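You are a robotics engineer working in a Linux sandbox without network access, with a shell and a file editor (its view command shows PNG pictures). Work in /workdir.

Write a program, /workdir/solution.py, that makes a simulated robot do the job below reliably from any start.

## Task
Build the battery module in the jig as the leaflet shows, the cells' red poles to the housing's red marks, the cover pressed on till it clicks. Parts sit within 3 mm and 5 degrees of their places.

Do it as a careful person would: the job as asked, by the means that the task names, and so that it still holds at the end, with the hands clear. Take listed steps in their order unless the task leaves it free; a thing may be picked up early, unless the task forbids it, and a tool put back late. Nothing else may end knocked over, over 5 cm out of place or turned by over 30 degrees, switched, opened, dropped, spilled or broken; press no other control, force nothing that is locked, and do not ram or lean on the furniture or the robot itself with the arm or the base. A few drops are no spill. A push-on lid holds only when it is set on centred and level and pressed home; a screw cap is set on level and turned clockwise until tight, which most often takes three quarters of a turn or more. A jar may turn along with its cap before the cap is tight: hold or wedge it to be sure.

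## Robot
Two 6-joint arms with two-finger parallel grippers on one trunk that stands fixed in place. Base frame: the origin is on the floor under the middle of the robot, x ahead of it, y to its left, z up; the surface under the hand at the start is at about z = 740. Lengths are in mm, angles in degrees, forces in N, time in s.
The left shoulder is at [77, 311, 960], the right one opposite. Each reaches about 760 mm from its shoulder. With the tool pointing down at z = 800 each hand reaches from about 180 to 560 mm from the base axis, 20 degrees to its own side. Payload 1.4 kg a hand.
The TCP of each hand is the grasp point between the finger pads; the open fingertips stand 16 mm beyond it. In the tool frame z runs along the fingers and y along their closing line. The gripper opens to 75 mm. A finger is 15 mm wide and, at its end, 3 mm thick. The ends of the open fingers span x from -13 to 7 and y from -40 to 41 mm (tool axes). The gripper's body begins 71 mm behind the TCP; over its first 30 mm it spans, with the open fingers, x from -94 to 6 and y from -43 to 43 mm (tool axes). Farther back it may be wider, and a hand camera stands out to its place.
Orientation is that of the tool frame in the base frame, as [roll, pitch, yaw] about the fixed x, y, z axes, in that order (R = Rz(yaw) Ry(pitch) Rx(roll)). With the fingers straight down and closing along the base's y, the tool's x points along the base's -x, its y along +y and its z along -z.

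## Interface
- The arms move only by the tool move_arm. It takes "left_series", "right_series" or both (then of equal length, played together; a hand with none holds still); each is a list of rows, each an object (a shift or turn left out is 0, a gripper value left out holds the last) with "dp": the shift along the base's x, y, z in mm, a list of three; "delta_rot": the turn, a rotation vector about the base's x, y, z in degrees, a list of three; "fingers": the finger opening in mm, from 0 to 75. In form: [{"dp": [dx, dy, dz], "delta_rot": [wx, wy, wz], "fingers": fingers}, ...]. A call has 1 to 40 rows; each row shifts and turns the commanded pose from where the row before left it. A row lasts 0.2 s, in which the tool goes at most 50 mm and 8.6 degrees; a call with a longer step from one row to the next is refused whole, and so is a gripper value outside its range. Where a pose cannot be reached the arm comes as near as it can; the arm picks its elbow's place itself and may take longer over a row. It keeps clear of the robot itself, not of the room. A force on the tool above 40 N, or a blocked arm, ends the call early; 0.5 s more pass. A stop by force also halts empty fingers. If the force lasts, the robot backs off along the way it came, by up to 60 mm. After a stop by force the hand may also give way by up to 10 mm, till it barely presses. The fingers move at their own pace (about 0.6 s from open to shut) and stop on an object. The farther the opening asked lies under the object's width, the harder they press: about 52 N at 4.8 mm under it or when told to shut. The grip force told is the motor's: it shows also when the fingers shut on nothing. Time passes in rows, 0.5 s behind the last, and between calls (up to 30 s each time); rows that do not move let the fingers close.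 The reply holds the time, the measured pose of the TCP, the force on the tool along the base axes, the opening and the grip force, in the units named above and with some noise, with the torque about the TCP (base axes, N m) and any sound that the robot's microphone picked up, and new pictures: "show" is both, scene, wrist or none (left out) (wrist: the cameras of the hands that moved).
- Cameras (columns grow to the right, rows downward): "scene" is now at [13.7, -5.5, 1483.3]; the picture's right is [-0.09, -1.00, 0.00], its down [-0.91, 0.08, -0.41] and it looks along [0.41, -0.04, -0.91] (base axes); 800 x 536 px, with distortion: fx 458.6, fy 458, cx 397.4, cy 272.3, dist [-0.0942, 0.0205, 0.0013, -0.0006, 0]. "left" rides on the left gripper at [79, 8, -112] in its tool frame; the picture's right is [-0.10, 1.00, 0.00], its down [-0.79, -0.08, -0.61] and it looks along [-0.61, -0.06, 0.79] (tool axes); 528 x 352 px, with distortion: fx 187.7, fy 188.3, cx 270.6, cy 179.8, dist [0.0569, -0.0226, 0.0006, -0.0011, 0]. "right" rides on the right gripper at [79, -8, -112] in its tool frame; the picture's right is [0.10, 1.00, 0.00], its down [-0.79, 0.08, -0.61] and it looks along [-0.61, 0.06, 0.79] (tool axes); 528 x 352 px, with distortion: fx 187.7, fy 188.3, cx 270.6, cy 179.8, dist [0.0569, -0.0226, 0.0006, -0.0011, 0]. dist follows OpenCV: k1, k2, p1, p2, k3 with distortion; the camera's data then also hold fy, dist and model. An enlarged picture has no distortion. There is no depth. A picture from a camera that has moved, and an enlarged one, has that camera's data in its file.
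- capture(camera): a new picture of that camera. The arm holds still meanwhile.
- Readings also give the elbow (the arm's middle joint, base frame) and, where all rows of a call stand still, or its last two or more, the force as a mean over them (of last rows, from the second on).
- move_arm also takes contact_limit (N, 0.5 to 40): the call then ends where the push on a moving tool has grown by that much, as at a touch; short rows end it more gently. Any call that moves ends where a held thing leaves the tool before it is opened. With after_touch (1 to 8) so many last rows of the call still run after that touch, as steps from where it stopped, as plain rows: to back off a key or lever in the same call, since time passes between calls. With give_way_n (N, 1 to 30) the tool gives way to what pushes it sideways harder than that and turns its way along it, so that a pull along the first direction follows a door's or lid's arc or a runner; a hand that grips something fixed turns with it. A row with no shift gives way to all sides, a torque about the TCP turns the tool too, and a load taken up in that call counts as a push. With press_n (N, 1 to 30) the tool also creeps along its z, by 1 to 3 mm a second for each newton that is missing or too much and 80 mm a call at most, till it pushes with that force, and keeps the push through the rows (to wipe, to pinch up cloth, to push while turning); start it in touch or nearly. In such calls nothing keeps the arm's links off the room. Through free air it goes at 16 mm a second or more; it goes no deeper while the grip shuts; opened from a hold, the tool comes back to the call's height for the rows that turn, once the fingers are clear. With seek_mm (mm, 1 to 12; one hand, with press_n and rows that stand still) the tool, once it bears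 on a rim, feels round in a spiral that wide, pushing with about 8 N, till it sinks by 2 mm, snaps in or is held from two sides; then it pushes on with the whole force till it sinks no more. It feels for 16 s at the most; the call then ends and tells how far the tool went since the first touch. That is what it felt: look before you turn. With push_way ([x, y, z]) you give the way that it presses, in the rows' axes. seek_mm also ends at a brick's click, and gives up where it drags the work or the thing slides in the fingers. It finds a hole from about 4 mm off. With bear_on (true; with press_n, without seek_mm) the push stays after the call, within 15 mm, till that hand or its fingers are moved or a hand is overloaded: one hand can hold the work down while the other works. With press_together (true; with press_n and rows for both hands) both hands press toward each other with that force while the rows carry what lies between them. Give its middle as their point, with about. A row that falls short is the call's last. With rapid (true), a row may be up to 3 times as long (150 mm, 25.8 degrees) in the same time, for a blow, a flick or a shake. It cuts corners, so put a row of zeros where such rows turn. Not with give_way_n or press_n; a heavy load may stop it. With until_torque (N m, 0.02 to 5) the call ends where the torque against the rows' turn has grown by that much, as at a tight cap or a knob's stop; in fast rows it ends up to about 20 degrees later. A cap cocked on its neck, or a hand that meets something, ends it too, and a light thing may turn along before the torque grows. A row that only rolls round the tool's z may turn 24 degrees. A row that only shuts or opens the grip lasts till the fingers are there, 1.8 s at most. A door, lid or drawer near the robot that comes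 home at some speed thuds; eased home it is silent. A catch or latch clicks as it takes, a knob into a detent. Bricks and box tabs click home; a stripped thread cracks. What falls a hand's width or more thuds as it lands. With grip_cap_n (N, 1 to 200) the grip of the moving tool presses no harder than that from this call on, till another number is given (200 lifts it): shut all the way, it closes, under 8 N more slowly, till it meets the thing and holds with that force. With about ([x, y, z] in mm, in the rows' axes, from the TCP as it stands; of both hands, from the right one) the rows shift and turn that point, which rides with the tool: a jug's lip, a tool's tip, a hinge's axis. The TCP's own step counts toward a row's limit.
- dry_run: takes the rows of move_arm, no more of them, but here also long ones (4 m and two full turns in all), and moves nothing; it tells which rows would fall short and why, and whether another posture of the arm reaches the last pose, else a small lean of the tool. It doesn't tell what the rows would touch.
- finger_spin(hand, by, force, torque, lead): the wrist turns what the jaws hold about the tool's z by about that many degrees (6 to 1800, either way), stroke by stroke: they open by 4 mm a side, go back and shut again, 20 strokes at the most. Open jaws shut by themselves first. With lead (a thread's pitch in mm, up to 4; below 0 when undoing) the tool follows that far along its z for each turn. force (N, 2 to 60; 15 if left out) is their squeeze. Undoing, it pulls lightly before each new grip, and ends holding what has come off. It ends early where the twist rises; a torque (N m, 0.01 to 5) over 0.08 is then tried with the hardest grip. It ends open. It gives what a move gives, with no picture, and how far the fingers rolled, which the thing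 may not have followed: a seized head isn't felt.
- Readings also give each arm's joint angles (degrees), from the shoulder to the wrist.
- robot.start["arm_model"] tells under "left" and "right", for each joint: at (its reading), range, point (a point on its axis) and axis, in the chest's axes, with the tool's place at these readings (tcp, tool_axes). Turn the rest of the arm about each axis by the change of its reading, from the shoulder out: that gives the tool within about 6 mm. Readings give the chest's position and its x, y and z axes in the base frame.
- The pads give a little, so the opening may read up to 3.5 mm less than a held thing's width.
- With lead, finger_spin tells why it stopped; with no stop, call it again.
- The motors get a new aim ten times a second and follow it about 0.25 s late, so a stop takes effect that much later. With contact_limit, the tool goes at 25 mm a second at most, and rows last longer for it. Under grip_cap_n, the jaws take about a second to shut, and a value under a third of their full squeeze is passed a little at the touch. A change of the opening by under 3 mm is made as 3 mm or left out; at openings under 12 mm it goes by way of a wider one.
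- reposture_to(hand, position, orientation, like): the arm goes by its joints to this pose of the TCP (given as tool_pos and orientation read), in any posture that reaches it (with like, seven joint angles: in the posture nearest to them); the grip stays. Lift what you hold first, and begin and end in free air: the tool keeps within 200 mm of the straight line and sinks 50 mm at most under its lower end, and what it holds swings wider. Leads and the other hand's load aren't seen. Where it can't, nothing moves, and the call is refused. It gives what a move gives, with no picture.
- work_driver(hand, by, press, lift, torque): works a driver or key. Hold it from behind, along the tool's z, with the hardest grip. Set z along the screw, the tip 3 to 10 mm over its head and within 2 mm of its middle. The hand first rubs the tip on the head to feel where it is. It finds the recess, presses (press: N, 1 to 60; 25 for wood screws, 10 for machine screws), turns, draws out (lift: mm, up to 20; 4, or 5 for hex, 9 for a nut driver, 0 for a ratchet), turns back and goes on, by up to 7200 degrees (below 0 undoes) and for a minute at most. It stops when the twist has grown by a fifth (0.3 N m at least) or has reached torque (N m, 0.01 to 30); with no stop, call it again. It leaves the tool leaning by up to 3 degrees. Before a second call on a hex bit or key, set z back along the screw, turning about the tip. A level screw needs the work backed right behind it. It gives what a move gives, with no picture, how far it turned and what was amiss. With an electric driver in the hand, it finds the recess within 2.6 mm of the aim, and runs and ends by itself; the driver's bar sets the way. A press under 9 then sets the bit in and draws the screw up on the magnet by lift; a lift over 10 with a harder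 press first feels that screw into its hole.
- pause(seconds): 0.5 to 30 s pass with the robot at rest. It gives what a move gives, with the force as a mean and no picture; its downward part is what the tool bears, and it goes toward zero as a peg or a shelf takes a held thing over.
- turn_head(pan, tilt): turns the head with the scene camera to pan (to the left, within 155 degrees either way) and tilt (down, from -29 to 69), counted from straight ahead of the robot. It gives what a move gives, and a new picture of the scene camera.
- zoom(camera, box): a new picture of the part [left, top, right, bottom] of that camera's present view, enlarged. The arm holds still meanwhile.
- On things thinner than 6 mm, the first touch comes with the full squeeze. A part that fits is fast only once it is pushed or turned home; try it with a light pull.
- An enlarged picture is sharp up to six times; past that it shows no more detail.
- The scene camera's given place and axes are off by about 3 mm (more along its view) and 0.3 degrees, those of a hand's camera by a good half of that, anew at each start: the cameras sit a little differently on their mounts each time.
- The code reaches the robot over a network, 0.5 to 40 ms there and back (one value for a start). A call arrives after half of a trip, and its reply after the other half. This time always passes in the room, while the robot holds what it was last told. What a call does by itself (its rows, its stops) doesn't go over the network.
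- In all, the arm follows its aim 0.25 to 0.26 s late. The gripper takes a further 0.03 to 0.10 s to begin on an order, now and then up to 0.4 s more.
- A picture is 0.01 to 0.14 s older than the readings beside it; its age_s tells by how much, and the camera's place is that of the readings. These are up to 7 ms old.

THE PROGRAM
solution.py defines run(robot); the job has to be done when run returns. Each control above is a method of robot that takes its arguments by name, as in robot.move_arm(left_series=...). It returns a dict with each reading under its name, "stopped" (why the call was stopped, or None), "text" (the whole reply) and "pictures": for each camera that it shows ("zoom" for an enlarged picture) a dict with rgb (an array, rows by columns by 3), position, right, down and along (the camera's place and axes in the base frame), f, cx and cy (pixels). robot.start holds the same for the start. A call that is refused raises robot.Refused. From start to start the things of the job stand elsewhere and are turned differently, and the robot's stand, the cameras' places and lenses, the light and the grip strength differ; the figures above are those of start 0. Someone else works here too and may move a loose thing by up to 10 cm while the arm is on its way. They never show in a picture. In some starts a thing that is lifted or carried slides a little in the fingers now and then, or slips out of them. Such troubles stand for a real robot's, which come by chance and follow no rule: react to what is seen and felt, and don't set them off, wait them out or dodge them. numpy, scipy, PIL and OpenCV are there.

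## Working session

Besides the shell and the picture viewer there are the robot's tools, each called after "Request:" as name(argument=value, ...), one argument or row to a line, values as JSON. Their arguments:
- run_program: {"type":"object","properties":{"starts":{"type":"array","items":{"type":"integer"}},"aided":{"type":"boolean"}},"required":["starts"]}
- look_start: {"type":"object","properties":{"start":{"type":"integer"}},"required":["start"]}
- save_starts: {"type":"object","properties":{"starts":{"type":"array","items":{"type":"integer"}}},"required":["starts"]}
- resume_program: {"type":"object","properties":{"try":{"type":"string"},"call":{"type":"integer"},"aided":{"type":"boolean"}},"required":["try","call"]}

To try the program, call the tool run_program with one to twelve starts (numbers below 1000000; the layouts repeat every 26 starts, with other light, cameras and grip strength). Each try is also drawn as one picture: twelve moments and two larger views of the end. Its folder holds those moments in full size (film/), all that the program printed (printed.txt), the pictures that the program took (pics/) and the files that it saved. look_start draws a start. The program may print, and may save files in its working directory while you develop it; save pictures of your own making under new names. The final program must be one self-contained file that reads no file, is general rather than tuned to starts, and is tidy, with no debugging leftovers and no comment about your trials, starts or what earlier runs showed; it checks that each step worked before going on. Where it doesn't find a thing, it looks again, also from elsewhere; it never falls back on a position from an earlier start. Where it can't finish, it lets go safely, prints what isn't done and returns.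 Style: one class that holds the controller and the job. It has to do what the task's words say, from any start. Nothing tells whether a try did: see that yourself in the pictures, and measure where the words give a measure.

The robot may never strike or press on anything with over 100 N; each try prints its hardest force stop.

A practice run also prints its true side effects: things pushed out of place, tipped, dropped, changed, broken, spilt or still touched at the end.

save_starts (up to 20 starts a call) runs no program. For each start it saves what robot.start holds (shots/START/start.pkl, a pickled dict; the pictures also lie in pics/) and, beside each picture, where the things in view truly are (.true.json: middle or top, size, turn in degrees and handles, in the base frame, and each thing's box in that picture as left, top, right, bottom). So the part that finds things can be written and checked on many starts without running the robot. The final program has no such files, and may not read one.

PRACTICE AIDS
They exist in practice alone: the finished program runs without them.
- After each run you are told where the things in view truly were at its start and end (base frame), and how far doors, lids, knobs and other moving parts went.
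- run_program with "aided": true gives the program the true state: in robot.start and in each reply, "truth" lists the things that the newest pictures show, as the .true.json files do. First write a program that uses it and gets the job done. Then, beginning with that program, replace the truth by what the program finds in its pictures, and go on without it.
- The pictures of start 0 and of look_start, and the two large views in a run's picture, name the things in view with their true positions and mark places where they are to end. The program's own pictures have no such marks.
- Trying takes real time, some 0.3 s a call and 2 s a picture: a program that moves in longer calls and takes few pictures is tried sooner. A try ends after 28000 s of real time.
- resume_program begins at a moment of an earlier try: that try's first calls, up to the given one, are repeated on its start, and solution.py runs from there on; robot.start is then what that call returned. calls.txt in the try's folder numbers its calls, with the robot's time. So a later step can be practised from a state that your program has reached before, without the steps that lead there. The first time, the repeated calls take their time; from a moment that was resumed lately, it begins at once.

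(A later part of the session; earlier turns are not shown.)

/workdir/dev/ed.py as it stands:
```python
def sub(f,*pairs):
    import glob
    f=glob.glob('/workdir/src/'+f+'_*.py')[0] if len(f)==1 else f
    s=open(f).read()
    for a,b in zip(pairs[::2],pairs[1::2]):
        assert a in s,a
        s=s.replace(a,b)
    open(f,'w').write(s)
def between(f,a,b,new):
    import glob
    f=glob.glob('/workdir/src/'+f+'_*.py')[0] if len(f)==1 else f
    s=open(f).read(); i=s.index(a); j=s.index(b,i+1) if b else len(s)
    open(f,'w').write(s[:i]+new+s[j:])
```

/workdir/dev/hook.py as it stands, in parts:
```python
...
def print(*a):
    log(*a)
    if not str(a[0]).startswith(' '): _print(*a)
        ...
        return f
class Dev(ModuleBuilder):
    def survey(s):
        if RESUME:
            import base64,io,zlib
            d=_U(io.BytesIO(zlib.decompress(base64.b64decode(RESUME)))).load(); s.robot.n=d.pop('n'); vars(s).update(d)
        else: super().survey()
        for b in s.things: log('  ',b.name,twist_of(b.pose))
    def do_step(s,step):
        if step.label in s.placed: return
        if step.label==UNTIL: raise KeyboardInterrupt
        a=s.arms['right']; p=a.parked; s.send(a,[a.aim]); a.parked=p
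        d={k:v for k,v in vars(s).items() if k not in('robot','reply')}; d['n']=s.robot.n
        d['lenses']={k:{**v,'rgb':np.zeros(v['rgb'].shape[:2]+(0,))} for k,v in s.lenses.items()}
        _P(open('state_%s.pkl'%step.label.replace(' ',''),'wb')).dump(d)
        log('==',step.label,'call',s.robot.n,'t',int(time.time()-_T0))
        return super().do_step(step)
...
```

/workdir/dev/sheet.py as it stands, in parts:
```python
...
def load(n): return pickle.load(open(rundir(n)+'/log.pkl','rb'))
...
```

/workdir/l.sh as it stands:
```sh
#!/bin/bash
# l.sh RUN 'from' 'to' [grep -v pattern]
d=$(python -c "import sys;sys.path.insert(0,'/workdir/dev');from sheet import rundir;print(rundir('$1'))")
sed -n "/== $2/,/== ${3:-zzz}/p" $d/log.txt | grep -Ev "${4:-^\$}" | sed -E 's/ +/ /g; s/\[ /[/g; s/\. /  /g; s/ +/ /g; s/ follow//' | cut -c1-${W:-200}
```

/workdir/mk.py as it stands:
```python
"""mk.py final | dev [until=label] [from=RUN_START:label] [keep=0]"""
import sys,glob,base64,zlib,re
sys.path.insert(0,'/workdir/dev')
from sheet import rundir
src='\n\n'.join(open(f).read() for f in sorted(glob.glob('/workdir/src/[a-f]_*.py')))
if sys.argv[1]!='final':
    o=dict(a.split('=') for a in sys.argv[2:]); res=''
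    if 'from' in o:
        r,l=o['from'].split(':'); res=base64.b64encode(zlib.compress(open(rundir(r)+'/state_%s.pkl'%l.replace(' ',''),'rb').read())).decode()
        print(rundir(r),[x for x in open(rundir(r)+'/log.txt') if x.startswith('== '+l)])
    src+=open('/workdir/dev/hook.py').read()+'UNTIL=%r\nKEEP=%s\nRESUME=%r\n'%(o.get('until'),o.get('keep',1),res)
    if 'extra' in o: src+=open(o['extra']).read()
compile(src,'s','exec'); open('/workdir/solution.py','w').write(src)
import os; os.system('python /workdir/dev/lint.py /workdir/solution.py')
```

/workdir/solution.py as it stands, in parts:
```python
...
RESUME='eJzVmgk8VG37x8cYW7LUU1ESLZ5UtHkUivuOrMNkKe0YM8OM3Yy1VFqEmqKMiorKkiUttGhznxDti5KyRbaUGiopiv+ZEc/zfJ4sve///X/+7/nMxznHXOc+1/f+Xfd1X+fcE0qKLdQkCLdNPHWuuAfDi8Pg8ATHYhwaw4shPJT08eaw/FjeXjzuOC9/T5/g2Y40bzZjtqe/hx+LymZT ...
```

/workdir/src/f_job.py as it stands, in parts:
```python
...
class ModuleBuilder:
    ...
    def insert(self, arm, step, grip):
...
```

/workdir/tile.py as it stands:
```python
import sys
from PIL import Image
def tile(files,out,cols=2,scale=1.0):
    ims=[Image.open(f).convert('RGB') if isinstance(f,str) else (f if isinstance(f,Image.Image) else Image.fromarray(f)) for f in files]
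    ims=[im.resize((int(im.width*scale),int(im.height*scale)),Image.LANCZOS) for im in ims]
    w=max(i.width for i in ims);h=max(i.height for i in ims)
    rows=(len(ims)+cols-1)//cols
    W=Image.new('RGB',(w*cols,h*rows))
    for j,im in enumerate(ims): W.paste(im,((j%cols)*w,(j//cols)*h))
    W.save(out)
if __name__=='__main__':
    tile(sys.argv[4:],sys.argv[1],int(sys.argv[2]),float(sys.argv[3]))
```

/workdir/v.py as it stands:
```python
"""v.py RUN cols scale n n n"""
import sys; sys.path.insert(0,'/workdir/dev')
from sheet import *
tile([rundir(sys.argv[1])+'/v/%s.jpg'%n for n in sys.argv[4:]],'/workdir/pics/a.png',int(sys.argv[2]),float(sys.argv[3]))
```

```bash
cd /workdir && cat src/f_job.py
```

```text
# ------------------------------------------------------------------------------------ the job

class Setback(Exception):
    """A step didn't go as planned; it may be tried again."""


class ModuleBuilder:
    PARK = tool_pose((240, -470, 920), -10, 10)
    HEAD_TILT = 52
    CLEAR_Z = BENCH_Z + 135

    def __init__(self, robot):
        self.robot = robot
        self.reply = robot.start
        self.lenses = dict(robot.start["pictures"])
        self.things = []
        self.fixtures = []
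        self.placed = {}
        self.housing = None
        self.arms = {side: self.new_arm(side) for side in SIDES}
        self.take_readings(robot.start)
        for arm in self.arms.values():
            arm.aim = arm.read
            arm.camera.pose = inverse(arm.read) @ camera_pose(self.lenses[arm.side])

    @staticmethod
    def new_arm(side):
        tool = body_of("tool")
        hand = [body_of(name, MODELS[name], parent=tool) for name in ("finger +", "finger -", "palm")]
        return Record(side=side, tool=tool, hand=hand, camera=body_of(side, parent=tool), held=None,
                      sightings=[], lag=np.zeros(6), parked=False)

    # ---- moving

    def take_readings(self, reply):
        self.reply = reply
        for side, arm in self.arms.items():
            turn = Rotation.from_euler("xyz", reply[side + "_orientation"], degrees=True)
            arm.read = pose_of(reply[side + "_tool_pos"], turn.as_rotvec(degrees=True))
            arm.tool.pose = true_pose(arm)
            arm.opening = reply[side + "_width"]
            arm.hand[0].pose, arm.hand[1].pose = at(y=arm.opening / 2), at(y=-arm.opening / 2)

    def send(self, arm, aims, fingers=None, **options):
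        """Takes the arm's command through these poses, one to a row."""
        arm.parked = False
        for first in range(0, len(aims), 40):
            rows = []
            for aim in aims[first:first + 40]:
                step, arm.aim = difference(aim, arm.aim), aim
                rows.append({"dp": step[:3].tolist(), "delta_rot": step[3:].tolist()})
            if fingers is not None:
                rows[0]["fingers"] = float(np.clip(fingers, 0, 75))
            self.take_readings(self.robot.move_arm(**{arm.side + "_series": rows}, **options))
            if self.reply["stopped"]:
                arm.aim = moved(arm.read, -arm.lag)
                raise Setback(f"the {arm.side} arm stopped: {self.reply['stopped']}")

    @staticmethod
    def aim_for(arm, pose):
        return moved(tool_at(arm.side, joints_for(arm, within_reach(arm, pose))), -arm.lag)

    def follow(self, arm, aims, pace, **options):
        rows = []
        for aim in aims:
            rows += line(rows[-1] if rows else arm.aim, aim, pace)
        self.send(arm, rows, **options)

    def glide(self, arm, pose, pace=8.0, **options):
        """Moves the tool in a straight line."""
        self.follow(arm, [self.aim_for(arm, p) for p in line(arm.tool.pose, pose, 25)], pace, **options)

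    def set_fingers(self, arm, opening, **options):
        self.send(arm, [arm.aim] * 2, opening, **options)

    @staticmethod
    def strain(arm):
        """How much farther than in free air the tool is from its command: a measure of how hard it is pushed."""
        return difference(arm.read, arm.aim) - arm.lag

    def note_lag(self, arm, share=1.0):
        arm.lag = arm.lag + share * self.strain(arm)

    def nudge(self, arm, step, pivot=None):
        """Shifts the command, and turns it about a point."""
        lever = at(*(np.zeros(3) if pivot is None else pivot - arm.tool.pose[:3, 3]) + arm.aim[:3, 3])
        self.follow(arm, [lever @ pose_of(step[:3], step[3:]) @ inverse(lever) @ arm.aim], 3)

    def travel(self, arm, goal, fingers=None):
        """Goes up, across above everything on the bench, keeping away from the leaflet at its back, and down."""
        start = arm.tool.pose
        load = apply(arm.held.pose, arm.held.model.points) if arm.held else np.zeros((0, 3))
        bulk = np.vstack([hand_points(np.eye(4), 75), load])
        first, last = (within_reach(arm, raised(p, max(0, self.CLEAR_Z - apply(p, bulk)[:, 2].min())))
                       for p in (start, goal))
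        back = self.housing.pose[0, 3] + 50 if self.housing else np.inf
        corners = np.array([first[:3, 3], first[:3, 3], last[:3, 3], last[:3, 3]])
        if abs(first[1, 3] - last[1, 3]) > 110:
            corners[1:3, 0] = np.minimum(corners[1:3, 0], back)
        gone = np.r_[0, np.cumsum(np.linalg.norm(np.diff(corners, axis=0), axis=1) + 1e-3)]
        postures = joints_of(arm.side, first), joints_of(arm.side, last)
        count = int(max(gone[-1] / 25, np.abs(postures[1] - postures[0]).max() / 6)) + 2
        across = [tool_at(arm.side, joints) for joints in np.linspace(*postures, count)]
        for pose, far in zip(across, np.linspace(0, gone[-1], count)):
            pose[:3, 3] = [np.interp(far, gone, column) for column in corners.T]
        poses = line(start, first, 20) + across[1:] + line(last, goal, 20)
        self.follow(arm, [self.aim_for(arm, pose) for pose in poses], 35, fingers=fingers)
        self.note_lag(arm)

    def park(self, *arms):
        for arm in arms:
            if not arm.parked:
                self.travel(arm, mirrored(arm.side, self.PARK), 75)
                arm.parked = True

    # ---- looking

    def scene(self):
        return self.things + [body for arm in self.arms.values() for body in arm.hand]

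    def turn_head(self, pan, tilt):
        reply = self.robot.turn_head(pan=pan, tilt=tilt)
        self.take_readings(reply)
        self.lenses["scene"] = reply["pictures"]["scene"]

    def head(self):
        return body_of("scene", pose=camera_pose(self.lenses["scene"]))

    def zoom(self, camera, point, radius):
        """An enlarged picture that reaches radius mm to either side of a point."""
        lens = self.lenses[camera.name]
        size = np.array(lens["rgb"].shape[1::-1])
        seen = apply(inverse(world(camera)), point)
        depth = max(seen[2], 40)
        flat = np.clip(seen[:2] / depth, -1.3, 1.3)
        bulge = 1 + lens["dist"][0] * (flat @ flat) + lens["dist"][1] * (flat @ flat) ** 2
        half = size * min(0.5, radius / depth * lens["f"] / size[0])
        middle = np.clip(flat * bulge * lens["f"] + (lens["cx"], lens["cy"]), half, size - half)
        reply = self.robot.zoom(camera=camera.name, box=np.r_[middle - half, middle + half].tolist())
        return view_of(reply["pictures"]["zoom"], camera)

    def calibrate(self, arm):
        """Finds how the hand's camera sits on its mount, from the fingers that it sees."""
        view = self.zoom(arm.camera, arm.tool.pose[:3, 3], 95)
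        refine([view], arm.hand[:2], arm.hand[:2], [loose(arm.camera, 1.5, 0.1)])

    def overview(self):
        return [self.zoom(self.head(), (520, y, BENCH_Z), 360) for y in (230, -230)]

    def search(self, name, views, count):
        """Up to count things of a kind, besides those already known."""
        kind, fits = KINDS[name], []
        turns = [at(yaw=yaw) for yaw in range(0, kind.period, 15)]
        for view in views:
            scale = view.f / 900
            reach = scale * (8 + 0.3 * np.ptp(MODELS[name].points, axis=0).max())
            for pixel in seeds(view, self.scene(), kind.colour, kind.patch * scale):
                fits.append(fit_at_seed(view, name, pixel, kind.colour, reach, turns, self.scene(), self.fixtures))
        found = []
        for body in sorted(fits, key=lambda fit: -fit.score):
            apart = all(np.linalg.norm(middle_of(body) - middle_of(other)) > 14 for other in found)
            if body.score > 0.15 and apart and len(found) < count:
                self.things.append(body)
                if self.confirm(body):
                    found.append(body)
                else:
                    self.forget(body)
        return found

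    def forget(self, body):
        self.things = [thing for thing in self.things if thing is not body]

    def confirm(self, body):
        """Takes a close look from the head at a thing that stands on its own; tells whether it is there."""
        view = self.zoom(self.head(), middle_of(body), 150)
        unknowns = [loose(body, (5, 5, 0.1), (1, 0.1, 8))]
        snap(view, [body], self.scene(), unknowns, 12)
        refine([view], [body], self.scene(), unknowns)
        return body.support > 0.4 and body.shown >= 10

    def near(self, point, distance):
        return [body for body in self.things
                if body.parent in (None, self.housing) and np.linalg.norm(corners_of(body) - point, axis=1).min() < distance]

    def look(self, arm, point, doubt, target=None, from_head=False):
        """Finds where the tool truly is, which may be doubt mm off, by the things round a point.
        The target, and the part in the hand, are found anew as well."""
        views = [self.zoom(arm.camera, point, 85 + 4 * doubt)]
        scene, bodies = self.scene(), self.near(point, 130 + 4 * doubt)
        scale = views[0].f / np.linalg.norm(point - world(arm.camera)[:3, 3])
        unknowns = [loose(arm.tool, doubt / 2, doubt / 4)]
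        if arm.held:
            in_hand = loose(arm.held, (2, 0.5, 2), (1.5, 5, 1.5))
            snap(views[0], [arm.held], scene, [in_hand], 20, (-3, 0, 3))
        if bodies:
            snap(views[0], bodies, scene, unknowns, 1.6 * doubt * scale, np.array([-1, 0, 1]) * doubt / 4)
        if bodies and doubt > 4:
            refine(views, bodies, scene, unknowns, (20, 12))
        if target:
            unknowns.append(loose(target, (3, 3, 0.3), (1, 1, 5)))
            snap(views[0], [target], scene, unknowns[1:], 5 * scale, (-4, 0, 4))
        if self.housing in bodies:
            unknowns.append(loose(self.housing, (0.15, 0.15, 0.01), (0.01, 0.01, 0.1)))
        if from_head:
            views.append(self.zoom(self.head(), point, 125))
            unknowns.append(loose(views[1].camera, 2, 0.2))
        if arm.held:
            bodies.append(arm.held)
            unknowns.append(in_hand)
        refine(views, bodies, scene, unknowns)
        note_sighting(arm)

    def survey(self):
        self.park(*self.arms.values())
        self.turn_head(0, self.HEAD_TILT)
        for arm in self.arms.values():
            self.calibrate(arm)
        views = self.overview()
        for name, kind in KINDS.items():
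            if name == "separator":
                continue
            for body in self.search(name, views, kind.count):
                if name in ("full jig", "tray", "full rack"):
                    self.fixtures.append(body)
                if name == "full jig":
                    body.model = MODELS["jig"]
                    self.housing = body_of("housing", MODELS["housing"], body.pose)
                    self.things.append(self.housing)
                if name == "full rack":
                    body.model = MODELS["rack"]
                    sheets = [body_of("separator", MODELS["separator"], body.pose @ at(y=k * RACK_PITCH)) for k in (-1, 0, 1)]
                    self.things += sheets

    # ---- planning

    def grip_merit(self, part, pose, grip):
        """How much room, in the joints and round the hand, a grip on a part with this pose leaves; below 0, none."""
        arm, tool = self.arms[grip.side], pose @ grip.pose
        margin = min(reach_margin(arm, tool), reach_margin(arm, raised(tool, 25)) + 3, 15)
        if margin < 0:
            return margin
        others = [body for body in self.things if body is not part and body.name not in ("tray", "full rack")]
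        points = hand_points(tool, grip.width + KINDS[part.name].spare)
        return min(margin, 1.5 * (clearance(points[points[:, 2] > BENCH_Z + 15], others) - 3))

    def best_grip(self, part, pose, grips):
        options = [(self.grip_merit(part, pose @ at(yaw=turn), grip) - 0.1 * k, pose @ at(yaw=turn), grip)
                   for k, grip in enumerate(grips) for turn in range(0, 360, KINDS[part.name].period)]
        return max(options, key=lambda option: option[0])

    def plan_ferry(self, part, step):
        """A grip and a free spot with which the part can be set down so that its step's grip can take it."""
        grips = [(self.grip_merit(part, part.pose, grip), grip) for grip in KINDS[part.name].ferry]
        others = [body for body in self.things if body is not part]
        best = (0, None, None)
        for x, y, yaw in product((-140, -175), (0, -50, 50), range(0, 360, 30)):
            spot = at(*apply(self.housing.pose, (x, y, 0))[:2], BENCH_Z, yaw)
            if any(np.linalg.norm(corners_of(body)[:, :2] - spot[:2, 3], axis=1).min() < 60 for body in others):
                continue
            onward = self.best_grip(part, spot, step.grips)[0]
            for merit, grip in grips:
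                if min(merit, onward) > best[0]:
                    merit = min(merit, onward, self.grip_merit(part, spot, grip))
                    merit -= 0.01 * abs(wrap(yaw - yaw_of(part.pose)))
                    if merit > best[0]:
                        best = (merit, grip, spot)
        return best

    # ---- handling

    def pick(self, part, grip):
        arm = self.arms[grip.side]
        self.park(*(other for other in self.arms.values() if other is not arm))
        tips = apply(part.pose @ grip.pose, (0, 0, FINGER_TIP))
        above = corners_of(part)[:, 2].max() - tips[2] + 8
        self.travel(arm, raised(part.pose @ grip.pose, above + 25), grip.width + KINDS[part.name].spare)
        self.look(arm, middle_of(part), 14, part)
        for _ in range(10):
            if part.support < 0.45:
                raise Setback(f"the {part.name} is no longer where it was seen")
            error = difference(within_reach(arm, part.pose @ grip.pose), arm.tool.pose)
            print("   approach", error)
            height, aside = -error[2], np.linalg.norm(error[:2])
            if abs(height) < 1.2 and aside < 1.5:
                break
            keep = above if height > above + 10 or (height > above - 5 and aside > 3) else 5 * (height > 12)
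            self.nudge(arm, np.r_[error[:2] * (1 if aside > 3 else 0.7), keep - height, error[3:] * (height > 8)])
            self.look(arm, middle_of(part), 4, part)
        in_hand = inverse(arm.tool.pose) @ part.pose
        self.set_fingers(arm, 0)
        if not grip.width - 4.5 < arm.opening < grip.width + 2.5:
            raise Setback(f"the fingers didn't close on the {part.name}")
        arm.held, part.parent, part.pose = part, arm.tool, centred(in_hand, grip)
        self.glide(arm, raised(arm.tool.pose, 25), 5)
        self.look(arm, middle_of(part), 4)
        return arm

    def let_go(self, arm, opening):
        part, arm.held = arm.held, None
        attach(part, None)
        self.follow(arm, [raised(moved(arm.read, -arm.lag), 1.5)], 5)
        self.set_fingers(arm, opening)
        self.follow(arm, [raised(arm.aim, 20)], 4)
        self.glide(arm, raised(arm.tool.pose, 20), fingers=60 if opening < 60 else 75)

    def ferry(self, part, grip, spot):
        arm = self.pick(part, grip)
        self.travel(arm, raised(spot, 25) @ inverse(part.pose))
        self.look(arm, middle_of(part), 10, from_head=True)
        for _ in range(10):
            error = difference(spot, world(part))
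            self.nudge(arm, np.r_[0, 0, min(error[2] + 5, -4), error[3:] * (error[2] < -10)])
            if self.strain(arm)[2] > 3:
                break
        self.let_go(arm, grip.width + KINDS[part.name].spare)
        part.pose = spot
        self.park(arm)
        self.confirm(part)

    def place_of(self, step):
        """Where a part belongs, going by where the parts that it fits onto truly are."""
        nominal = self.housing.pose @ step.place
        shifts = [difference(world(self.placed[s.label]) @ inverse(s.place) @ step.place, nominal)
                  for s in STEPS if s.label in step.on]
        return moved(nominal, np.mean(shifts, axis=0) * (1, 1, 0, 0, 0, 1)) if shifts else nominal

    def insert(self, arm, step, grip):
        part, place = arm.held, self.place_of(step)
        for k, (x, y, z) in enumerate(step.entry):
            pose = moved(place, np.r_[self.housing.pose[:3, :3] @ (x, y, z + step.gate), 0, 0, 0]) @ inverse(part.pose)
            (self.glide if k else self.travel)(arm, pose)
            self.look(arm, middle_of(part) if k else (middle_of(part) + middle_of(self.housing)) / 2, 4 if k else 12, from_head=True)
        self.lower(arm, step)
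        self.let_go(arm, grip.width + step.release)
        self.look(arm, middle_of(part), 4, part, from_head=True)
        print("   placed", difference(part.pose, place))
        self.placed[step.label] = part
        attach(part, self.housing)

    def lower(self, arm, step):
        """Steers the held part down into its place, a look to each small step."""
        part, blocked = arm.held, 0
        for _ in range(40):
            error = difference(self.place_of(step), world(part))
            height, over = -error[2], -error[2] - step.gate
            if over > 2:
                self.note_lag(arm, 0.6)
            strain = self.strain(arm)
            print("   lower", error, "over %.1f strain" % over, strain, self.reply[arm.side + "_ft_force"])
            if height < step.drop + 1.5 and (step.drop or strain[2] > 2):
                return
            blocked += strain[2] > 4
            if blocked > 6:
                return
            lined_up = np.abs(error[:2]).max() < step.slack and np.abs(error[3:]).max() < 1.2
            if over > 2:
                sink = max(1.5, 0.35 * over)
            elif over > -3:
                sink = 2.5 if lined_up else 0.5
            else:
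                sink = np.clip(height - step.drop, 2.5, 8)
            shift = np.clip(0.7 * error[:2], strain[:2] - 4, strain[:2] + 4) if over < 2 else 0.75 * error[:2]
            turn = 0.6 * error[3:] * (np.abs(error[3:]) > (0.2 if over > 6 else 0.7))
            self.nudge(arm, np.r_[shift, -min(sink, 6 - strain[2] + 2 * (over < -3)), turn], world(part)[:3, 3])
            self.look(arm, (world(part)[:3, 3] + middle_of(part)) / 2, 3, from_head=True)

    def do_step(self, step):
        free = [body for body in self.things if body.name == step.name and body.parent is None]
        part = min(free, key=lambda body: np.linalg.norm(body.pose[:2, 3] - apply(self.housing.pose, (-140, 0, 0))[:2]))
        merit, pose, grip = self.best_grip(part, part.pose, step.grips)
        if merit < 6:
            better, ferry_grip, spot = self.plan_ferry(part, step)
            if ferry_grip and better > merit:
                self.ferry(part, ferry_grip, spot)
                merit, pose, grip = self.best_grip(part, part.pose, step.grips)
        part.pose = pose
        self.insert(self.pick(part, grip), step, grip)

    def build(self):
        self.survey()
        for step in STEPS:
            self.do_step(step)
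        self.park(*self.arms.values())


def centred(in_hand, grip):
    """A part's pose in the hand once the closing fingers have squared it up and centred it between them."""
    across = in_hand[:3, :3] @ grip.pose[:3, 1]
    touch = apply(in_hand @ grip.pose, (0, 0, FINGER_TIP - 5))
    squaring = Rotation.align_vectors([(0, 1, 0)], [across])[0].as_rotvec(degrees=True)
    return pose_of(touch * (1, 0, 1), squaring) @ at(*-touch) @ in_hand


def run(robot):
    ModuleBuilder(robot).build()
```

```bash
cd /workdir && python - <<'E'
import sys; sys.path.insert(0,'dev')
from ed import *
sub('dev/hook.py',"""class Dev(ModuleBuilder):
""","""class Dev(ModuleBuilder):
    def __init__(s,robot):
        if RESUME: s.robot=robot; s.reply=robot.start
        else: super().__init__(robot)
""")
E
python mk.py dev "until=frame" "from=13:cell 2"; cat dev/lib.py; cat dev/sheet.py
```

```text
unused tilt_of
/workdir/runs/013_start0 ['== cell 2 call 182 t 221\n']
import sys,pickle,json,os,time,glob
sys.path.insert(0,'/workdir/dev'); sys.path.insert(0,'/workdir')
for f in sorted(glob.glob('/workdir/src/[a-e]_*.py')): exec(compile(open(f).read(),f,'exec'))
from sheet import load,rundir
from tile import tile
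np.set_printoptions(precision=2,suppress=True,linewidth=200)
def draw(s,scale=1):
    im=cv2.resize(np.clip(s.view.rgb,0,255).astype(np.uint8),None,fx=scale,fy=scale,interpolation=cv2.INTER_CUBIC)
    p,g=misfit(s); px=(project(s.view,p)+.5)*scale-.5
    for (u,v),ok in zip(px,np.abs(g)<2.5*s.noise): cv2.circle(im,(int(u*16),int(v*16)),16,(0,255,255) if ok else (255,0,255),-1,cv2.LINE_AA,4)
    return im
def redraw(v,b,sc,scale=1):
    s=sample_edges(v,b,sc); match_edges(s,3); return draw(s,scale)
def pic(run,n):
    f=glob.glob(rundir(run)+'/pics/%03d_*.png'%n)[0]; j=json.load(open(f[:-3]+'json')); j=j.get('camera',j) if isinstance(j.get('camera'),dict) else j
    return dict(j,rgb=cv2.imread(f)[...,::-1])
def hview(run,n):
    p=pic(run,n); return view_of(p,body_of('scene',None,camera_pose(p)))
class _U(pickle.Unpickler):
    def persistent_load(s,k): return MODELS[k]
def fit(run,n):
    vs,b,sc,u=_U(open(rundir(run)+'/v/%d.pkl'%n,'rb')).load()
    for v in vs: v.rgb=cv2.imdecode(v.rgb,1).astype(np.float32)
    return vs,b,sc,u
def state(run,l): return _U(open(rundir(run)+'/state_%s.pkl'%l,'rb')).load()
import sys,pickle,glob,cv2,numpy as np
sys.path.insert(0,'/workdir')
from tile import tile
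def rundir(n):
    a=str(n).split('_'); return sorted(glob.glob(f'/workdir/runs/{int(a[0]):03d}_'+('start'+a[1] if len(a)>1 else '*')))[0]
def load(n): return pickle.load(open(rundir(n)+'/log.pkl','rb'))
if __name__=='__main__':
    L=load(sys.argv[1])['log']; ims=[]
    sel=sys.argv[5:]
    for i,e in enumerate(L):
        if e['tag'] in sel or str(i) in sel:
            im=e['pic']['rgb'].copy()
            if im.shape[1]>600: im=cv2.resize(im,(528,354),interpolation=cv2.INTER_AREA)
            cv2.putText(im,str(i),(3,15),0,0.5,(255,255,0)); ims.append(im)
    tile(ims,'/workdir/pics/'+sys.argv[2]+'.png',int(sys.argv[3]),float(sys.argv[4]))
```

Request:
resume_program(
  try="runs/013_start0",
  call=182,
)

```text
start 0: the program ran to its end; ended at 380 s after 209 calls; force stops 0; side effects: none; picture: runs/015_start0/film.png
truly, at the start (base frame, mm): prismatic cell middle [519.0, 278.0, 783.0], turned -116.0 degrees; prismatic cell middle [395.0, 202.0, 783.0], turned -117.0 degrees; prismatic cell middle [371.0, 62.0, 783.0], turned -69.0 degrees; prismatic cell middle [461.0, 120.0, 783.0], turned -109.0 degrees; cell separator middle [620.0, 231.0, 777.0], turned -90.0 degrees; cell separator middle [620.0, 184.0, 777.0], turned -90.0 degrees; cell separator middle [620.0, 139.0, 777.0], turned -90.0 degrees; pole frame middle [630.0, -196.0, 746.0], turned -92.0 degrees; sense board middle [529.0, -245.0, 762.0], turned -90.0 degrees; bus bar middle [490.0, -237.0, 757.0], turned -91.0 degrees; bus bar middle [479.0, -295.0, 757.0], turned -90.0 degrees; bus bar middle [482.0, -361.0, 757.0], turned -93.0 degrees; red terminal pillar middle [529.0, -330.0, 764.0], turned -90.0 degrees; black terminal pillar middle [529.0, -380.0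, 764.0], turned -90.0 degrees; vented cover middle [693.0, -406.0, 777.0], turned -74.0 degrees
truly, at the end (base frame, mm): prismatic cell middle [515.0, -64.0, 795.0], turned -90.0 degrees; prismatic cell middle [515.0, -37.0, 795.0], turned 90.0 degrees; prismatic cell middle [515.0, -10.0, 795.0], turned -90.0 degrees; prismatic cell middle [515.0, -90.0, 795.0], turned 90.0 degrees; cell separator middle [620.0, 231.0, 777.0], turned -90.0 degrees; cell separator middle [620.0, 184.0, 777.0], turned -90.0 degrees; cell separator middle [620.0, 139.0, 777.0], turned -90.0 degrees; pole frame middle [630.0, -196.0, 746.0], turned -92.0 degrees; sense board middle [529.0, -245.0, 762.0], turned -90.0 degrees; bus bar middle [490.0, -237.0, 757.0], turned -91.0 degrees; bus bar middle [479.0, -295.0, 757.0], turned -90.0 degrees; bus bar middle [482.0, -361.0, 757.0], turned -93.0 degrees; red terminal pillar middle [529.0, -330.0, 764.0], turned -90.0 degrees; black terminal pillar middle [529.0, -380.0, 764.0], turned -90.0 degrees; vented cover middle [693.0, -406.0, 777.0], turned -74.0 degrees; four-cell housing middle [515.0, -50.0, 799.0], turned -90.0 degrees
Traceback (most recent call last):
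  File "solution.py", line 1301, in run
    try: d.build()
         ~~~~~~~^^
  File "solution.py", line 1216, in build
    self.do_step(step)
    ~~~~~~~~~~~~^^^^^^
  File "solution.py", line 1297, in do_step
    return super().do_step(step)
           ~~~~~~~~~~~~~~~^^^^^^
  File "solution.py", line 1211, in do_step
    self.insert(self.pick(part, grip), step, grip)
                ~~~~~~~~~^^^^^^^^^^^^
  File "solution.py", line 1114, in pick
    raise Setback(f"the {part.name} is no longer where it was seen")
<run_path>.Setback: the separator is no longer where it was seen
```

```bash
cd /workdir && ./l.sh 15 'cell 2' 'cell 3' '^ +c[0-9]' ; ./l.sh 15 'separator 1' 
```

```text
== cell 2 call 183 t 0
 #1 look cell:0.80/109 | tool[3 -1.4 4.9 -0.7 -0.3 -0.1] cell[-0.7 0.2 -0 0 -0 -0.4]
 approach [-1.3 3.5 -70.1 1.4 -0.5 0.1]
 #2 look cell:0.76/17 cell:0.94/186 |
 approach [-3.2 -0.1 -39.4 0.5 0.1 -0.2]
 #3 look cell:0.75/16 cell:0.96/184 | tool[-0.1 0.7 -0.8 0.2 0.1 0.1]
 approach [0.6 -0.9 -36.3 -0.3 -0.1 -0.3]
 #4 look cell:0.84/19 cell:0.76/178 | tool[0 0.1 0.9 0.1 0 -0.2] cell[-0.6 0.6 -0 0.1 0.3 -0.1]
 approach [-0.6 -0.1 -9.6 -0.1 0.5 -0.2]
 #5 look cell:0.85/20 cell:0.77/178 |
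 approach [0.1 -0.1 0.2 -0.2 0.3 -0.1]
 #6 look cell*:0.82/154 |
 #7 look full:0.84/118 hous:0.86/155 cell:1.00/19 tray:0.58/52 cell*:0.53/233 | tool[-1.1 -0 0.2 0.2 0.8 0.3] cell[-1.1 0.6 0.4 -0.5 -0.6 0.3]
 #8 confirm cell:0.84/174 | cell[0.6 2.3 -0 0 -0.2 -0 ]
 #9 look full:0.90/58 hous:0.54/52 cell:0.94/98 | tool[1.9 -0 0.6 1.2 -0 0.4] cell[-0 0.1 0.1 0.4 0.7 0.1]
 approach [-0 1 -62.6 -0.4 0.5 -0 ]
 #10 look full:1.00/20 cell:0.90/170 |
 approach [-2.1 -1.3 -35.5 -0.1 0.2 -0.3]
 #11 look full:1.00/21 cell:0.77/141 |
 approach [-2 -0.7 -5.8 -0.6 0.1 -0.6]
 #12 look full:1.00/19 cell:0.77/137 |
 approach [-0.6 0.2 -0.4 -0.6 0 -0.4]
 #13 look full:1.00/21 cell*:0.81/125 | tool[-0.9 -0.6 -0.2 -0.2 0.1 -0.2] cell[-0.6 0.5 -0.6 -0.3 -0.3 0.2]
 #14 look full:0.84/320 hous:0.71/220 cell:0.89/63 cell:0.88/52 tray:0.34/35 cell*:0.71/127 | tool[-1.2 1.6 -0.3 0.2 -0.4 0.2]
 #15 look full:0.99/168 hous:0.84/274 cell:0.71/182 cell:0.75/184 cell*:0.82/142 | tool[-1.4 0.8 1.1 -0.2 -0.1 -0.3] cell[0.9 0.1 -0.9 -0.6 0.5 -1 ]
 lower [-4.4 -1 -54.9 0.2 1.1 -0 ] over 14.9 strain [1.9 0.2 -0.3 0.2 -0.4 -0.5] [-10.5, -4.5, -3.3]
 #16 look full:0.96/292 hous:0.87/330 cell:0.72/182 cell:0.73/196 cell*:0.82/146 | cell[0.2 -0.4 -0.2 0.7 -0.1 0.7]
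 lower [-0.3 2.1 -50.1 0.6 0.4 1 ] over 10.1 strain [0.4 -0.6 0.2 -0.1 -0 -0.2] [1.0, 0.9, 0.8]
 #17 look full:0.97/332 hous:0.86/319 cell:0.77/182 cell:0.73/187 cell*:0.83/150 | cell[0.1 -0.2 -0.2 0.4 0.1 0.6]
 lower [0.8 2.5 -46.6 0.8 0.2 1.5] over 6.6 strain [-0.3 -0.6 -0 -0.2 0 -0.2] [-0.8, 0.3, 0.3]
 #18 look full:0.97/296 hous:0.87/326 cell:0.70/181 cell:0.72/192 cell*:0.81/151 |
 lower [-1.5 -0.3 -43.9 0.6 0.4 0.8] over 3.9 strain [0.6 0.1 -0.1 -0 -0.1 -0.2] [-12.0, -4.0, -3.2]
 #19 look full:0.96/332 hous:0.89/306 cell:0.72/184 cell:0.66/155 cell*:0.78/144 | tool[0.3 -0.4 -1 -0 0 -0.1] cell[-1.1 0.6 0.6 -1.1 -1.1 -1 ]
 lower [0.8 0 -37.2 -0.4 -0.3 -1.2] over -2.8 strain [0.1 -0.6 -4.3 -0.1 0.1 0.1] [9.6, 3.6, -1.5]
 #20 look full:0.96/334 hous:0.89/310 cell:0.67/182 cell:0.68/151 cell*:0.81/148 |
 lower [0.9 -0 -36.7 -0.1 -0.5 -1.6] over -3.3 strain [-0.4 -0.7 -4.2 -0.1 0.1 0.8] [7.6, 2.9, -1.1]
 #21 look full:0.85/375 hous:0.90/317 cell:0.64/182 cell:0.73/147 cell*:0.83/123 | cell[0.8 -0.2 -0.4 0.5 0.7 0.6]
 lower [0.7 0.8 -31.7 0.5 -0.3 -0.7] over -8.3 strain [-1.1 -1 -1.3 -0.1 0.2 1.6] [3.8, 1.9, 0.3]
 #22 look full:0.87/376 hous:0.81/337 cell:0.64/177 cell:0.70/129 cell*:0.81/121 | tool[0.4 -0.6 1 -0 -0.1 -0 ]
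 lower [-0.2 0.4 -26.2 0.3 -0.3 -0.2] over -13.8 strain [-1.1 -0.3 0.1 -0.1 0.3 1.4] [-0.8, 0.2, 1.2]
 #23 look full:0.87/363 hous:0.88/315 cell:0.58/167 cell:0.72/118 cell*:0.83/113 |
 lower [-0.2 0.4 -17.3 0.7 -0.3 -0.1] over -22.7 strain [-0.9 0 -0.6 -0 0.3 1.3] [-5.8, -2.0, -0.5]
 #24 look full:0.86/361 hous:0.88/317 cell:0.62/181 cell:0.70/87 cell*:0.77/82 | tool[0.1 -0 -0.7 0 0.1 0 ]
 lower [0.5 0.7 -7.7 0.6 -0.4 0.1] over -32.3 strain [-1.3 -0.5 -1.7 0.1 0.2 1.2] [4.0, 2.7, 0.0]
 #25 look full:0.84/357 hous:0.77/324 cell:0.58/178 cell:0.75/83 cell*:0.76/79 |
 lower [-0.4 0.7 -2.1 0.8 -0.1 0.1] over -37.9 strain [-1.4 -0.5 -0 0.2 0.1 1.2] [0.9, -0.2, 1.1]
 #26 look full:0.86/354 hous:0.81/316 cell:0.63/177 cell:0.64/78 fram:1.00/33 cell*:0.72/87 |
 lower [-0.6 0.7 -0.3 1 0 0.2] over -39.7 strain [-1 -0.1 0.4 -0.3 0.2 1.1] [-4.5, -1.5, 1.6]
 #27 look full:0.86/351 hous:0.83/313 cell:0.62/186 cell:0.69/75 fram:1.00/35 cell*:0.71/83 | tool[-0.1 0.7 0.6 0.1 -0 0 ]
 lower [-0.5 0.7 -0.4 0.5 -0.1 0 ] over -39.6 strain [-0.4 -1.2 2.4 -0.4 0.2 0.9] [5.7, 1.9, 7.4]
 #28 look full:0.86/374 hous:0.88/325 cell:0.75/246 cell:0.87/164 cell:0.84/164 | tool[-0.9 0.5 -0.2 0.2 0.1 0 ] cell[-0.1 0.7 -0.2 0.5 -0.3 -0.4]
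 placed [0.6 -0.1 0.2 -0 -0.2 -0.7]
== cell 3 call 271 t 110
== separator 1 call 380 t 227
 c381 travel r 23 [240.6 -465.8 925.3] F [-0.5 -0.4 0 ] w 74.8 0.1 
 c382 travel l 25 [611.4 136.9 852.8] F [-0.7 0.3 2.6] w 19.1 0.0 
 #64 look full:0.81/187 sepa:0.85/41 sepa:0.28/60 sepa:0.11/63 | tool[0.9 -0.6 1.1 -0.8 0.7 -1 ] sepa[-0.8 -0.4 0.1 1.3 0.7 -0.4]
 approach [0 -0.9 -49.1 2.5 -1.1 0.4]
 c384 nudge l 10 [612.1 134.2 822.5] F [-0.6 -0.2 3.1] w 19.1 0.1 
 #65 look full:0.81/192 sepa:0.53/47 sepa:0.34/67 sepa:0.00/29 | tool[0.4 0.4 -0 0.2 -0.1 0.7] sepa[-0.1 1.5 0 0.8 -0.1 2.8]
 approach [-1.4 1.1 -18.6 1.5 0.4 3 ]
 c386 nudge l 5 [613.8 135.2 809.8] F [-7.2 4.6 1.2] w 19.1 0.1 
 #66 look full:0.93/200 sepa:0.63/43 sepa:0.32/66 sepa:0.07/27 | tool[0.1 -0.2 -0.6 0.1 -0.1 -0.1] sepa[0.2 0.9 -0.1 -0.3 -0.5 2.3]
 approach [-3.5 1 -5 -0.7 0.1 3.1]
 c388 nudge l 3 [607.8 136.2 802.5] F [2.3 -0.5 1.1] w 19.1 0.1 
 #67 look full:0.93/189 sepa:0.60/35 sepa:0.36/56 sepa:0.12/25 | sepa[-2.3 1.8 -0.1 0.1 -0.5 3.6]
 approach [0.1 1 2.5 -1 -1.1 6.7]
 c390 nudge l 1 [608.2 136.7 802.9] F [-0.4 0.4 0.1] w 19.1 0.2 
 #68 look full:0.93/182 sepa:0.41/56 sepa:0.31/52 sepa:0.11/27 | tool[-0.4 -0.5 -0.3 -0 0.1 -0 ] sepa[-2 -0.1 -0.1 -0.2 -0.1 -0.2]
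Traceback (most recent call last):
 File "solution.py", line 1301, in run
 try: d.build()
 ~~~~~~~^^
 File "solution.py", line 1216, in build
 self.do_step(step)
 ~~~~~~~~~~~~^^^^^^
 File "solution.py", line 1297, in do_step
 return super().do_step(step)
 ~~~~~~~~~~~~~~~^^^^^^
 File "solution.py", line 1211, in do_step
 self.insert(self.pick(part, grip), step, grip)
 ~~~~~~~~~^^^^^^^^^^^^
 File "solution.py", line 1114, in pick
 raise Setback(f"the {part.name} is no longer where it was seen")
<run_path>.Setback: the separator is no longer where it was seen
real 242.4276261329651
```

```bash
cd /workdir && python v.py 15 2 1.5 64 65 66 68
```

```text
(no output)
```

View /workdir/pics/a.png

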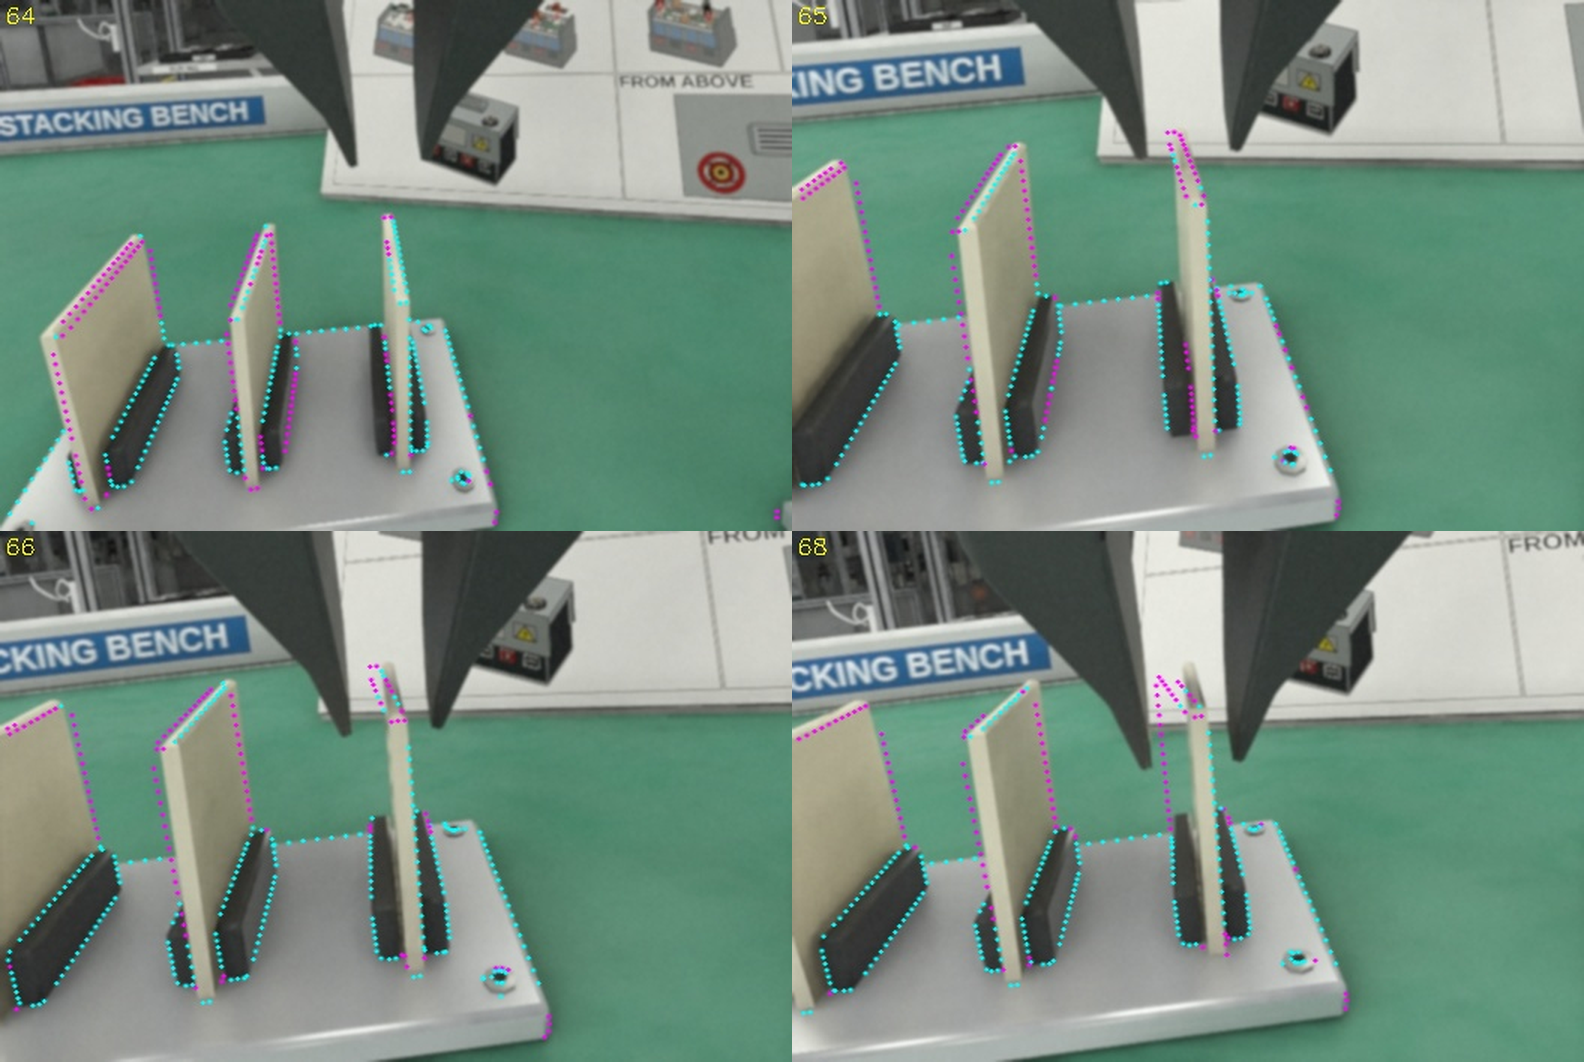

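```bash
cd /workdir && python - <<'E'
import json,glob
f=glob.glob('shots/0/pics/*scene*.true.json')[0]
j=json.load(open(f))
seen=set()
for t in (j if isinstance(j,list) else j.get('things',j)):
    if t['name'] not in seen: print({k:v for k,v in t.items() if k!='box'}); seen.add(t['name'])
E
sed -n 1,80p dev/bundle.py
```

```text
{'name': 'prismatic cell', 'centre': [519.0, 278.0, 783.0], 'size': [22.0, 54.0, 85.0], 'yaw': -116.0, 'tilt': 0, 'foot_top_z': [740.0, 825.0]}
{'name': 'cell separator', 'centre': [620.0, 231.0, 777.0], 'size': [4.0, 53.0, 58.0], 'yaw': -90.0, 'tilt': 2, 'foot_top_z': [748.0, 806.0]}
{'name': 'pole frame', 'centre': [630.0, -196.0, 746.0], 'size': [102.0, 56.0, 12.0], 'yaw': -92.0, 'tilt': 0, 'foot_top_z': [740.0, 752.0]}
{'name': 'sense board', 'centre': [529.0, -245.0, 762.0], 'size': [84.0, 16.0, 14.0], 'yaw': -90.0, 'tilt': 0, 'foot_top_z': [755.0, 769.0]}
{'name': 'bus bar', 'centre': [490.0, -237.0, 757.0], 'size': [41.0, 14.0, 18.0], 'yaw': -91.0, 'tilt': 0, 'foot_top_z': [748.0, 766.0]}
{'name': 'red terminal pillar', 'centre': [529.0, -330.0, 764.0], 'size': [14.0, 14.0, 33.0], 'yaw': -90.0, 'tilt': 0, 'foot_top_z': [748.0, 781.0]}
{'name': 'black terminal pillar', 'centre': [529.0, -380.0, 764.0], 'size': [14.0, 14.0, 33.0], 'yaw': -90.0, 'tilt': 0, 'foot_top_z': [748.0, 781.0]}
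{'name': 'vented cover', 'centre': [693.0, -406.0, 777.0], 'size': [123.0, 64.0, 74.0], 'yaw': -74.0, 'tilt': 0, 'foot_top_z': [740.0, 814.0]}
import sys,pickle,json,os
sys.path.insert(0,'/workdir/dev'); sys.path.insert(0,'/workdir')
for f in ('src/a_geom.py','dev/pmodels.py','src/c_vision.py'): exec(open('/workdir/'+f).read())
from sheet import load
from tile import tile
np.set_printoptions(precision=2,suppress=True,linewidth=200)
def draw(s,scale=1):
    im=cv2.resize(np.clip(s.view.rgb,0,255).astype(np.uint8),None,fx=scale,fy=scale,interpolation=cv2.INTER_CUBIC)
    p,g=misfit(s); px=(project(s.view,p)+.5)*scale-.5
    for (u,v),ok in zip(px,np.abs(g)<2.5*s.noise): cv2.circle(im,(int(u*16),int(v*16)),16,(0,255,255) if ok else (255,0,255),-1,cv2.LINE_AA,4)
    return im
if os.path.exists('/workdir/dev/params.json'):
    for k,v in json.load(open('/workdir/dev/params.json')).items(): D[k].update({a:b for a,b in v.items() if a in D[k]})
def mk(k,/,**o): return model_of(globals()[k](**{**D[k],**o}))
KIND={'prismatic cell':'cell','cell separator':'separator','pole frame':'frame','sense board':'board','bus bar':'bar','red terminal pillar':'red','black terminal pillar':'black','vented cover':'cover'}
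def scene0():
    M={k:mk(k) for k in D}
    B=[body_of('jig',M['jig'],at(515,-50,748)),body_of('housing',M['housing'],at(515,-50,748)),body_of('rack',M['rack'],at(620,185,748)),body_of('tray',M['tray'],at(505,-295,748))]
    for t in json.load(open('/workdir/shots/0/pics/000_scene.true.json'))['things']:
        k=KIND[t['name']]; B.append(body_of(k,M[k],at(*t['centre'][:2],t['foot_top_z'][0],t['yaw']+90)))
    return B
def bundle(V,U,kinds,reaches,allB,prior=1.0,fixed=()):
    """V: list of (view,bodies,scene)"""
    P=[(k,n) for k in kinds for n in D[k] if (k,n) not in fixed]; P0=np.array([D[k][n] for k,n in P])
    for reach in reaches:
        SS=[sample_edges(v,b,sc,4.) for v,b,sc in V]
        for s in SS: match_edges(s,reach)
        dV={(k,n):(mk(k,**{n:D[k][n]+.01}).points-mk(k).points)/.01 for k,n in P}
        rowsP=[]
        for s in SS:
            J=np.zeros((len(s.pixel),len(P))); pts,_=misfit(s)
            pull=np.c_[s.normal,-(s.normal*pts[:,:2]).sum(1)/pts[:,2]]*s.view.f/pts[:,2:]
            for o,b in enumerate(s.bodies):
                m=s.owner==o
                if not m.any(): continue
                e=b.model.edges[s.edge[m]]; A,Bp=b.model.points[e[:,0]],b.model.points[e[:,1]]
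                t=(np.linalg.norm(s.local[m]-A,axis=1)/np.linalg.norm(Bp-A,axis=1))[:,None]
                way=pull[m]@to_camera(s.view,b)[:3,:3]
                for j,(k,n) in enumerate(P):
                    if D[k] is D.get(b.name): J[m,j]=((dV[k,n][e[:,0]]*(1-t)+dV[k,n][e[:,1]]*t)*way).sum(1)
            rowsP.append(J)
        n6=6*len(U); dp=np.zeros(len(P)); cur=np.array([D[k][n] for k,n in P])
        for slack in reach*np.array([1.2,.8,.6,.5]):
            H=np.zeros((n6+len(P),)*2); g=np.zeros(len(H))
            for k,u in enumerate(U):
                H[6*k:6*k+6,6*k:6*k+6]=u.firmness; g[6*k:6*k+6]=u.firmness@twist_of(inverse(u.body.pose)@u.mean)
            H[n6:,n6:]=np.eye(len(P))/prior**2; g[n6:]=(P0-cur-dp)/prior**2
            for s,J in zip(SS,rowsP):
                if not len(J): continue
                pts,gap=misfit(s); R=np.hstack([sensitivity(s,pts,[u.body for u in U]),J])
                noise=np.hypot(s.noise,slack/3); w=s.weight*np.maximum(0,1-(gap/(3.5*noise))**2)**2/noise**2
                H+=R.T@(R*w[:,None]); g+=R.T@(gap*w)
            C=np.linalg.inv(H); x=C@g
            for k,u in enumerate(U): u.body.pose=u.body.pose@pose_of(x[6*k:6*k+3],x[6*k+3:6*k+6])
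            dp+=x[n6:]
            for s,J in zip(SS,rowsP): s.offsets=s.offsets-(J@x[n6:])[:,None]
        for (k,n),v in zip(P,cur+dp): D[k][n]=float(v)
        print(reach,np.mean(np.concatenate([np.abs(misfit(s)[1])<2.5*s.noise for s in SS])))
        M={k:mk(k) for k in D}
        for b in allB:
            if b.name in M: b.model=M[b.name]
    sd=dict(zip(P,np.sqrt(np.diag(C)[n6:])))
    for k in kinds: print(k,' '.join('%s=%.2f%s'%(n,v,'' if sd.get((k,n),0)<.15 else '?') for n,v in D[k].items()))
    json.dump(D,open('/workdir/dev/params.json','w'))
def redraw(v,b,sc,scale=1):
    s=sample_edges(v,b,sc); match_edges(s,3); return draw(s,scale)
```

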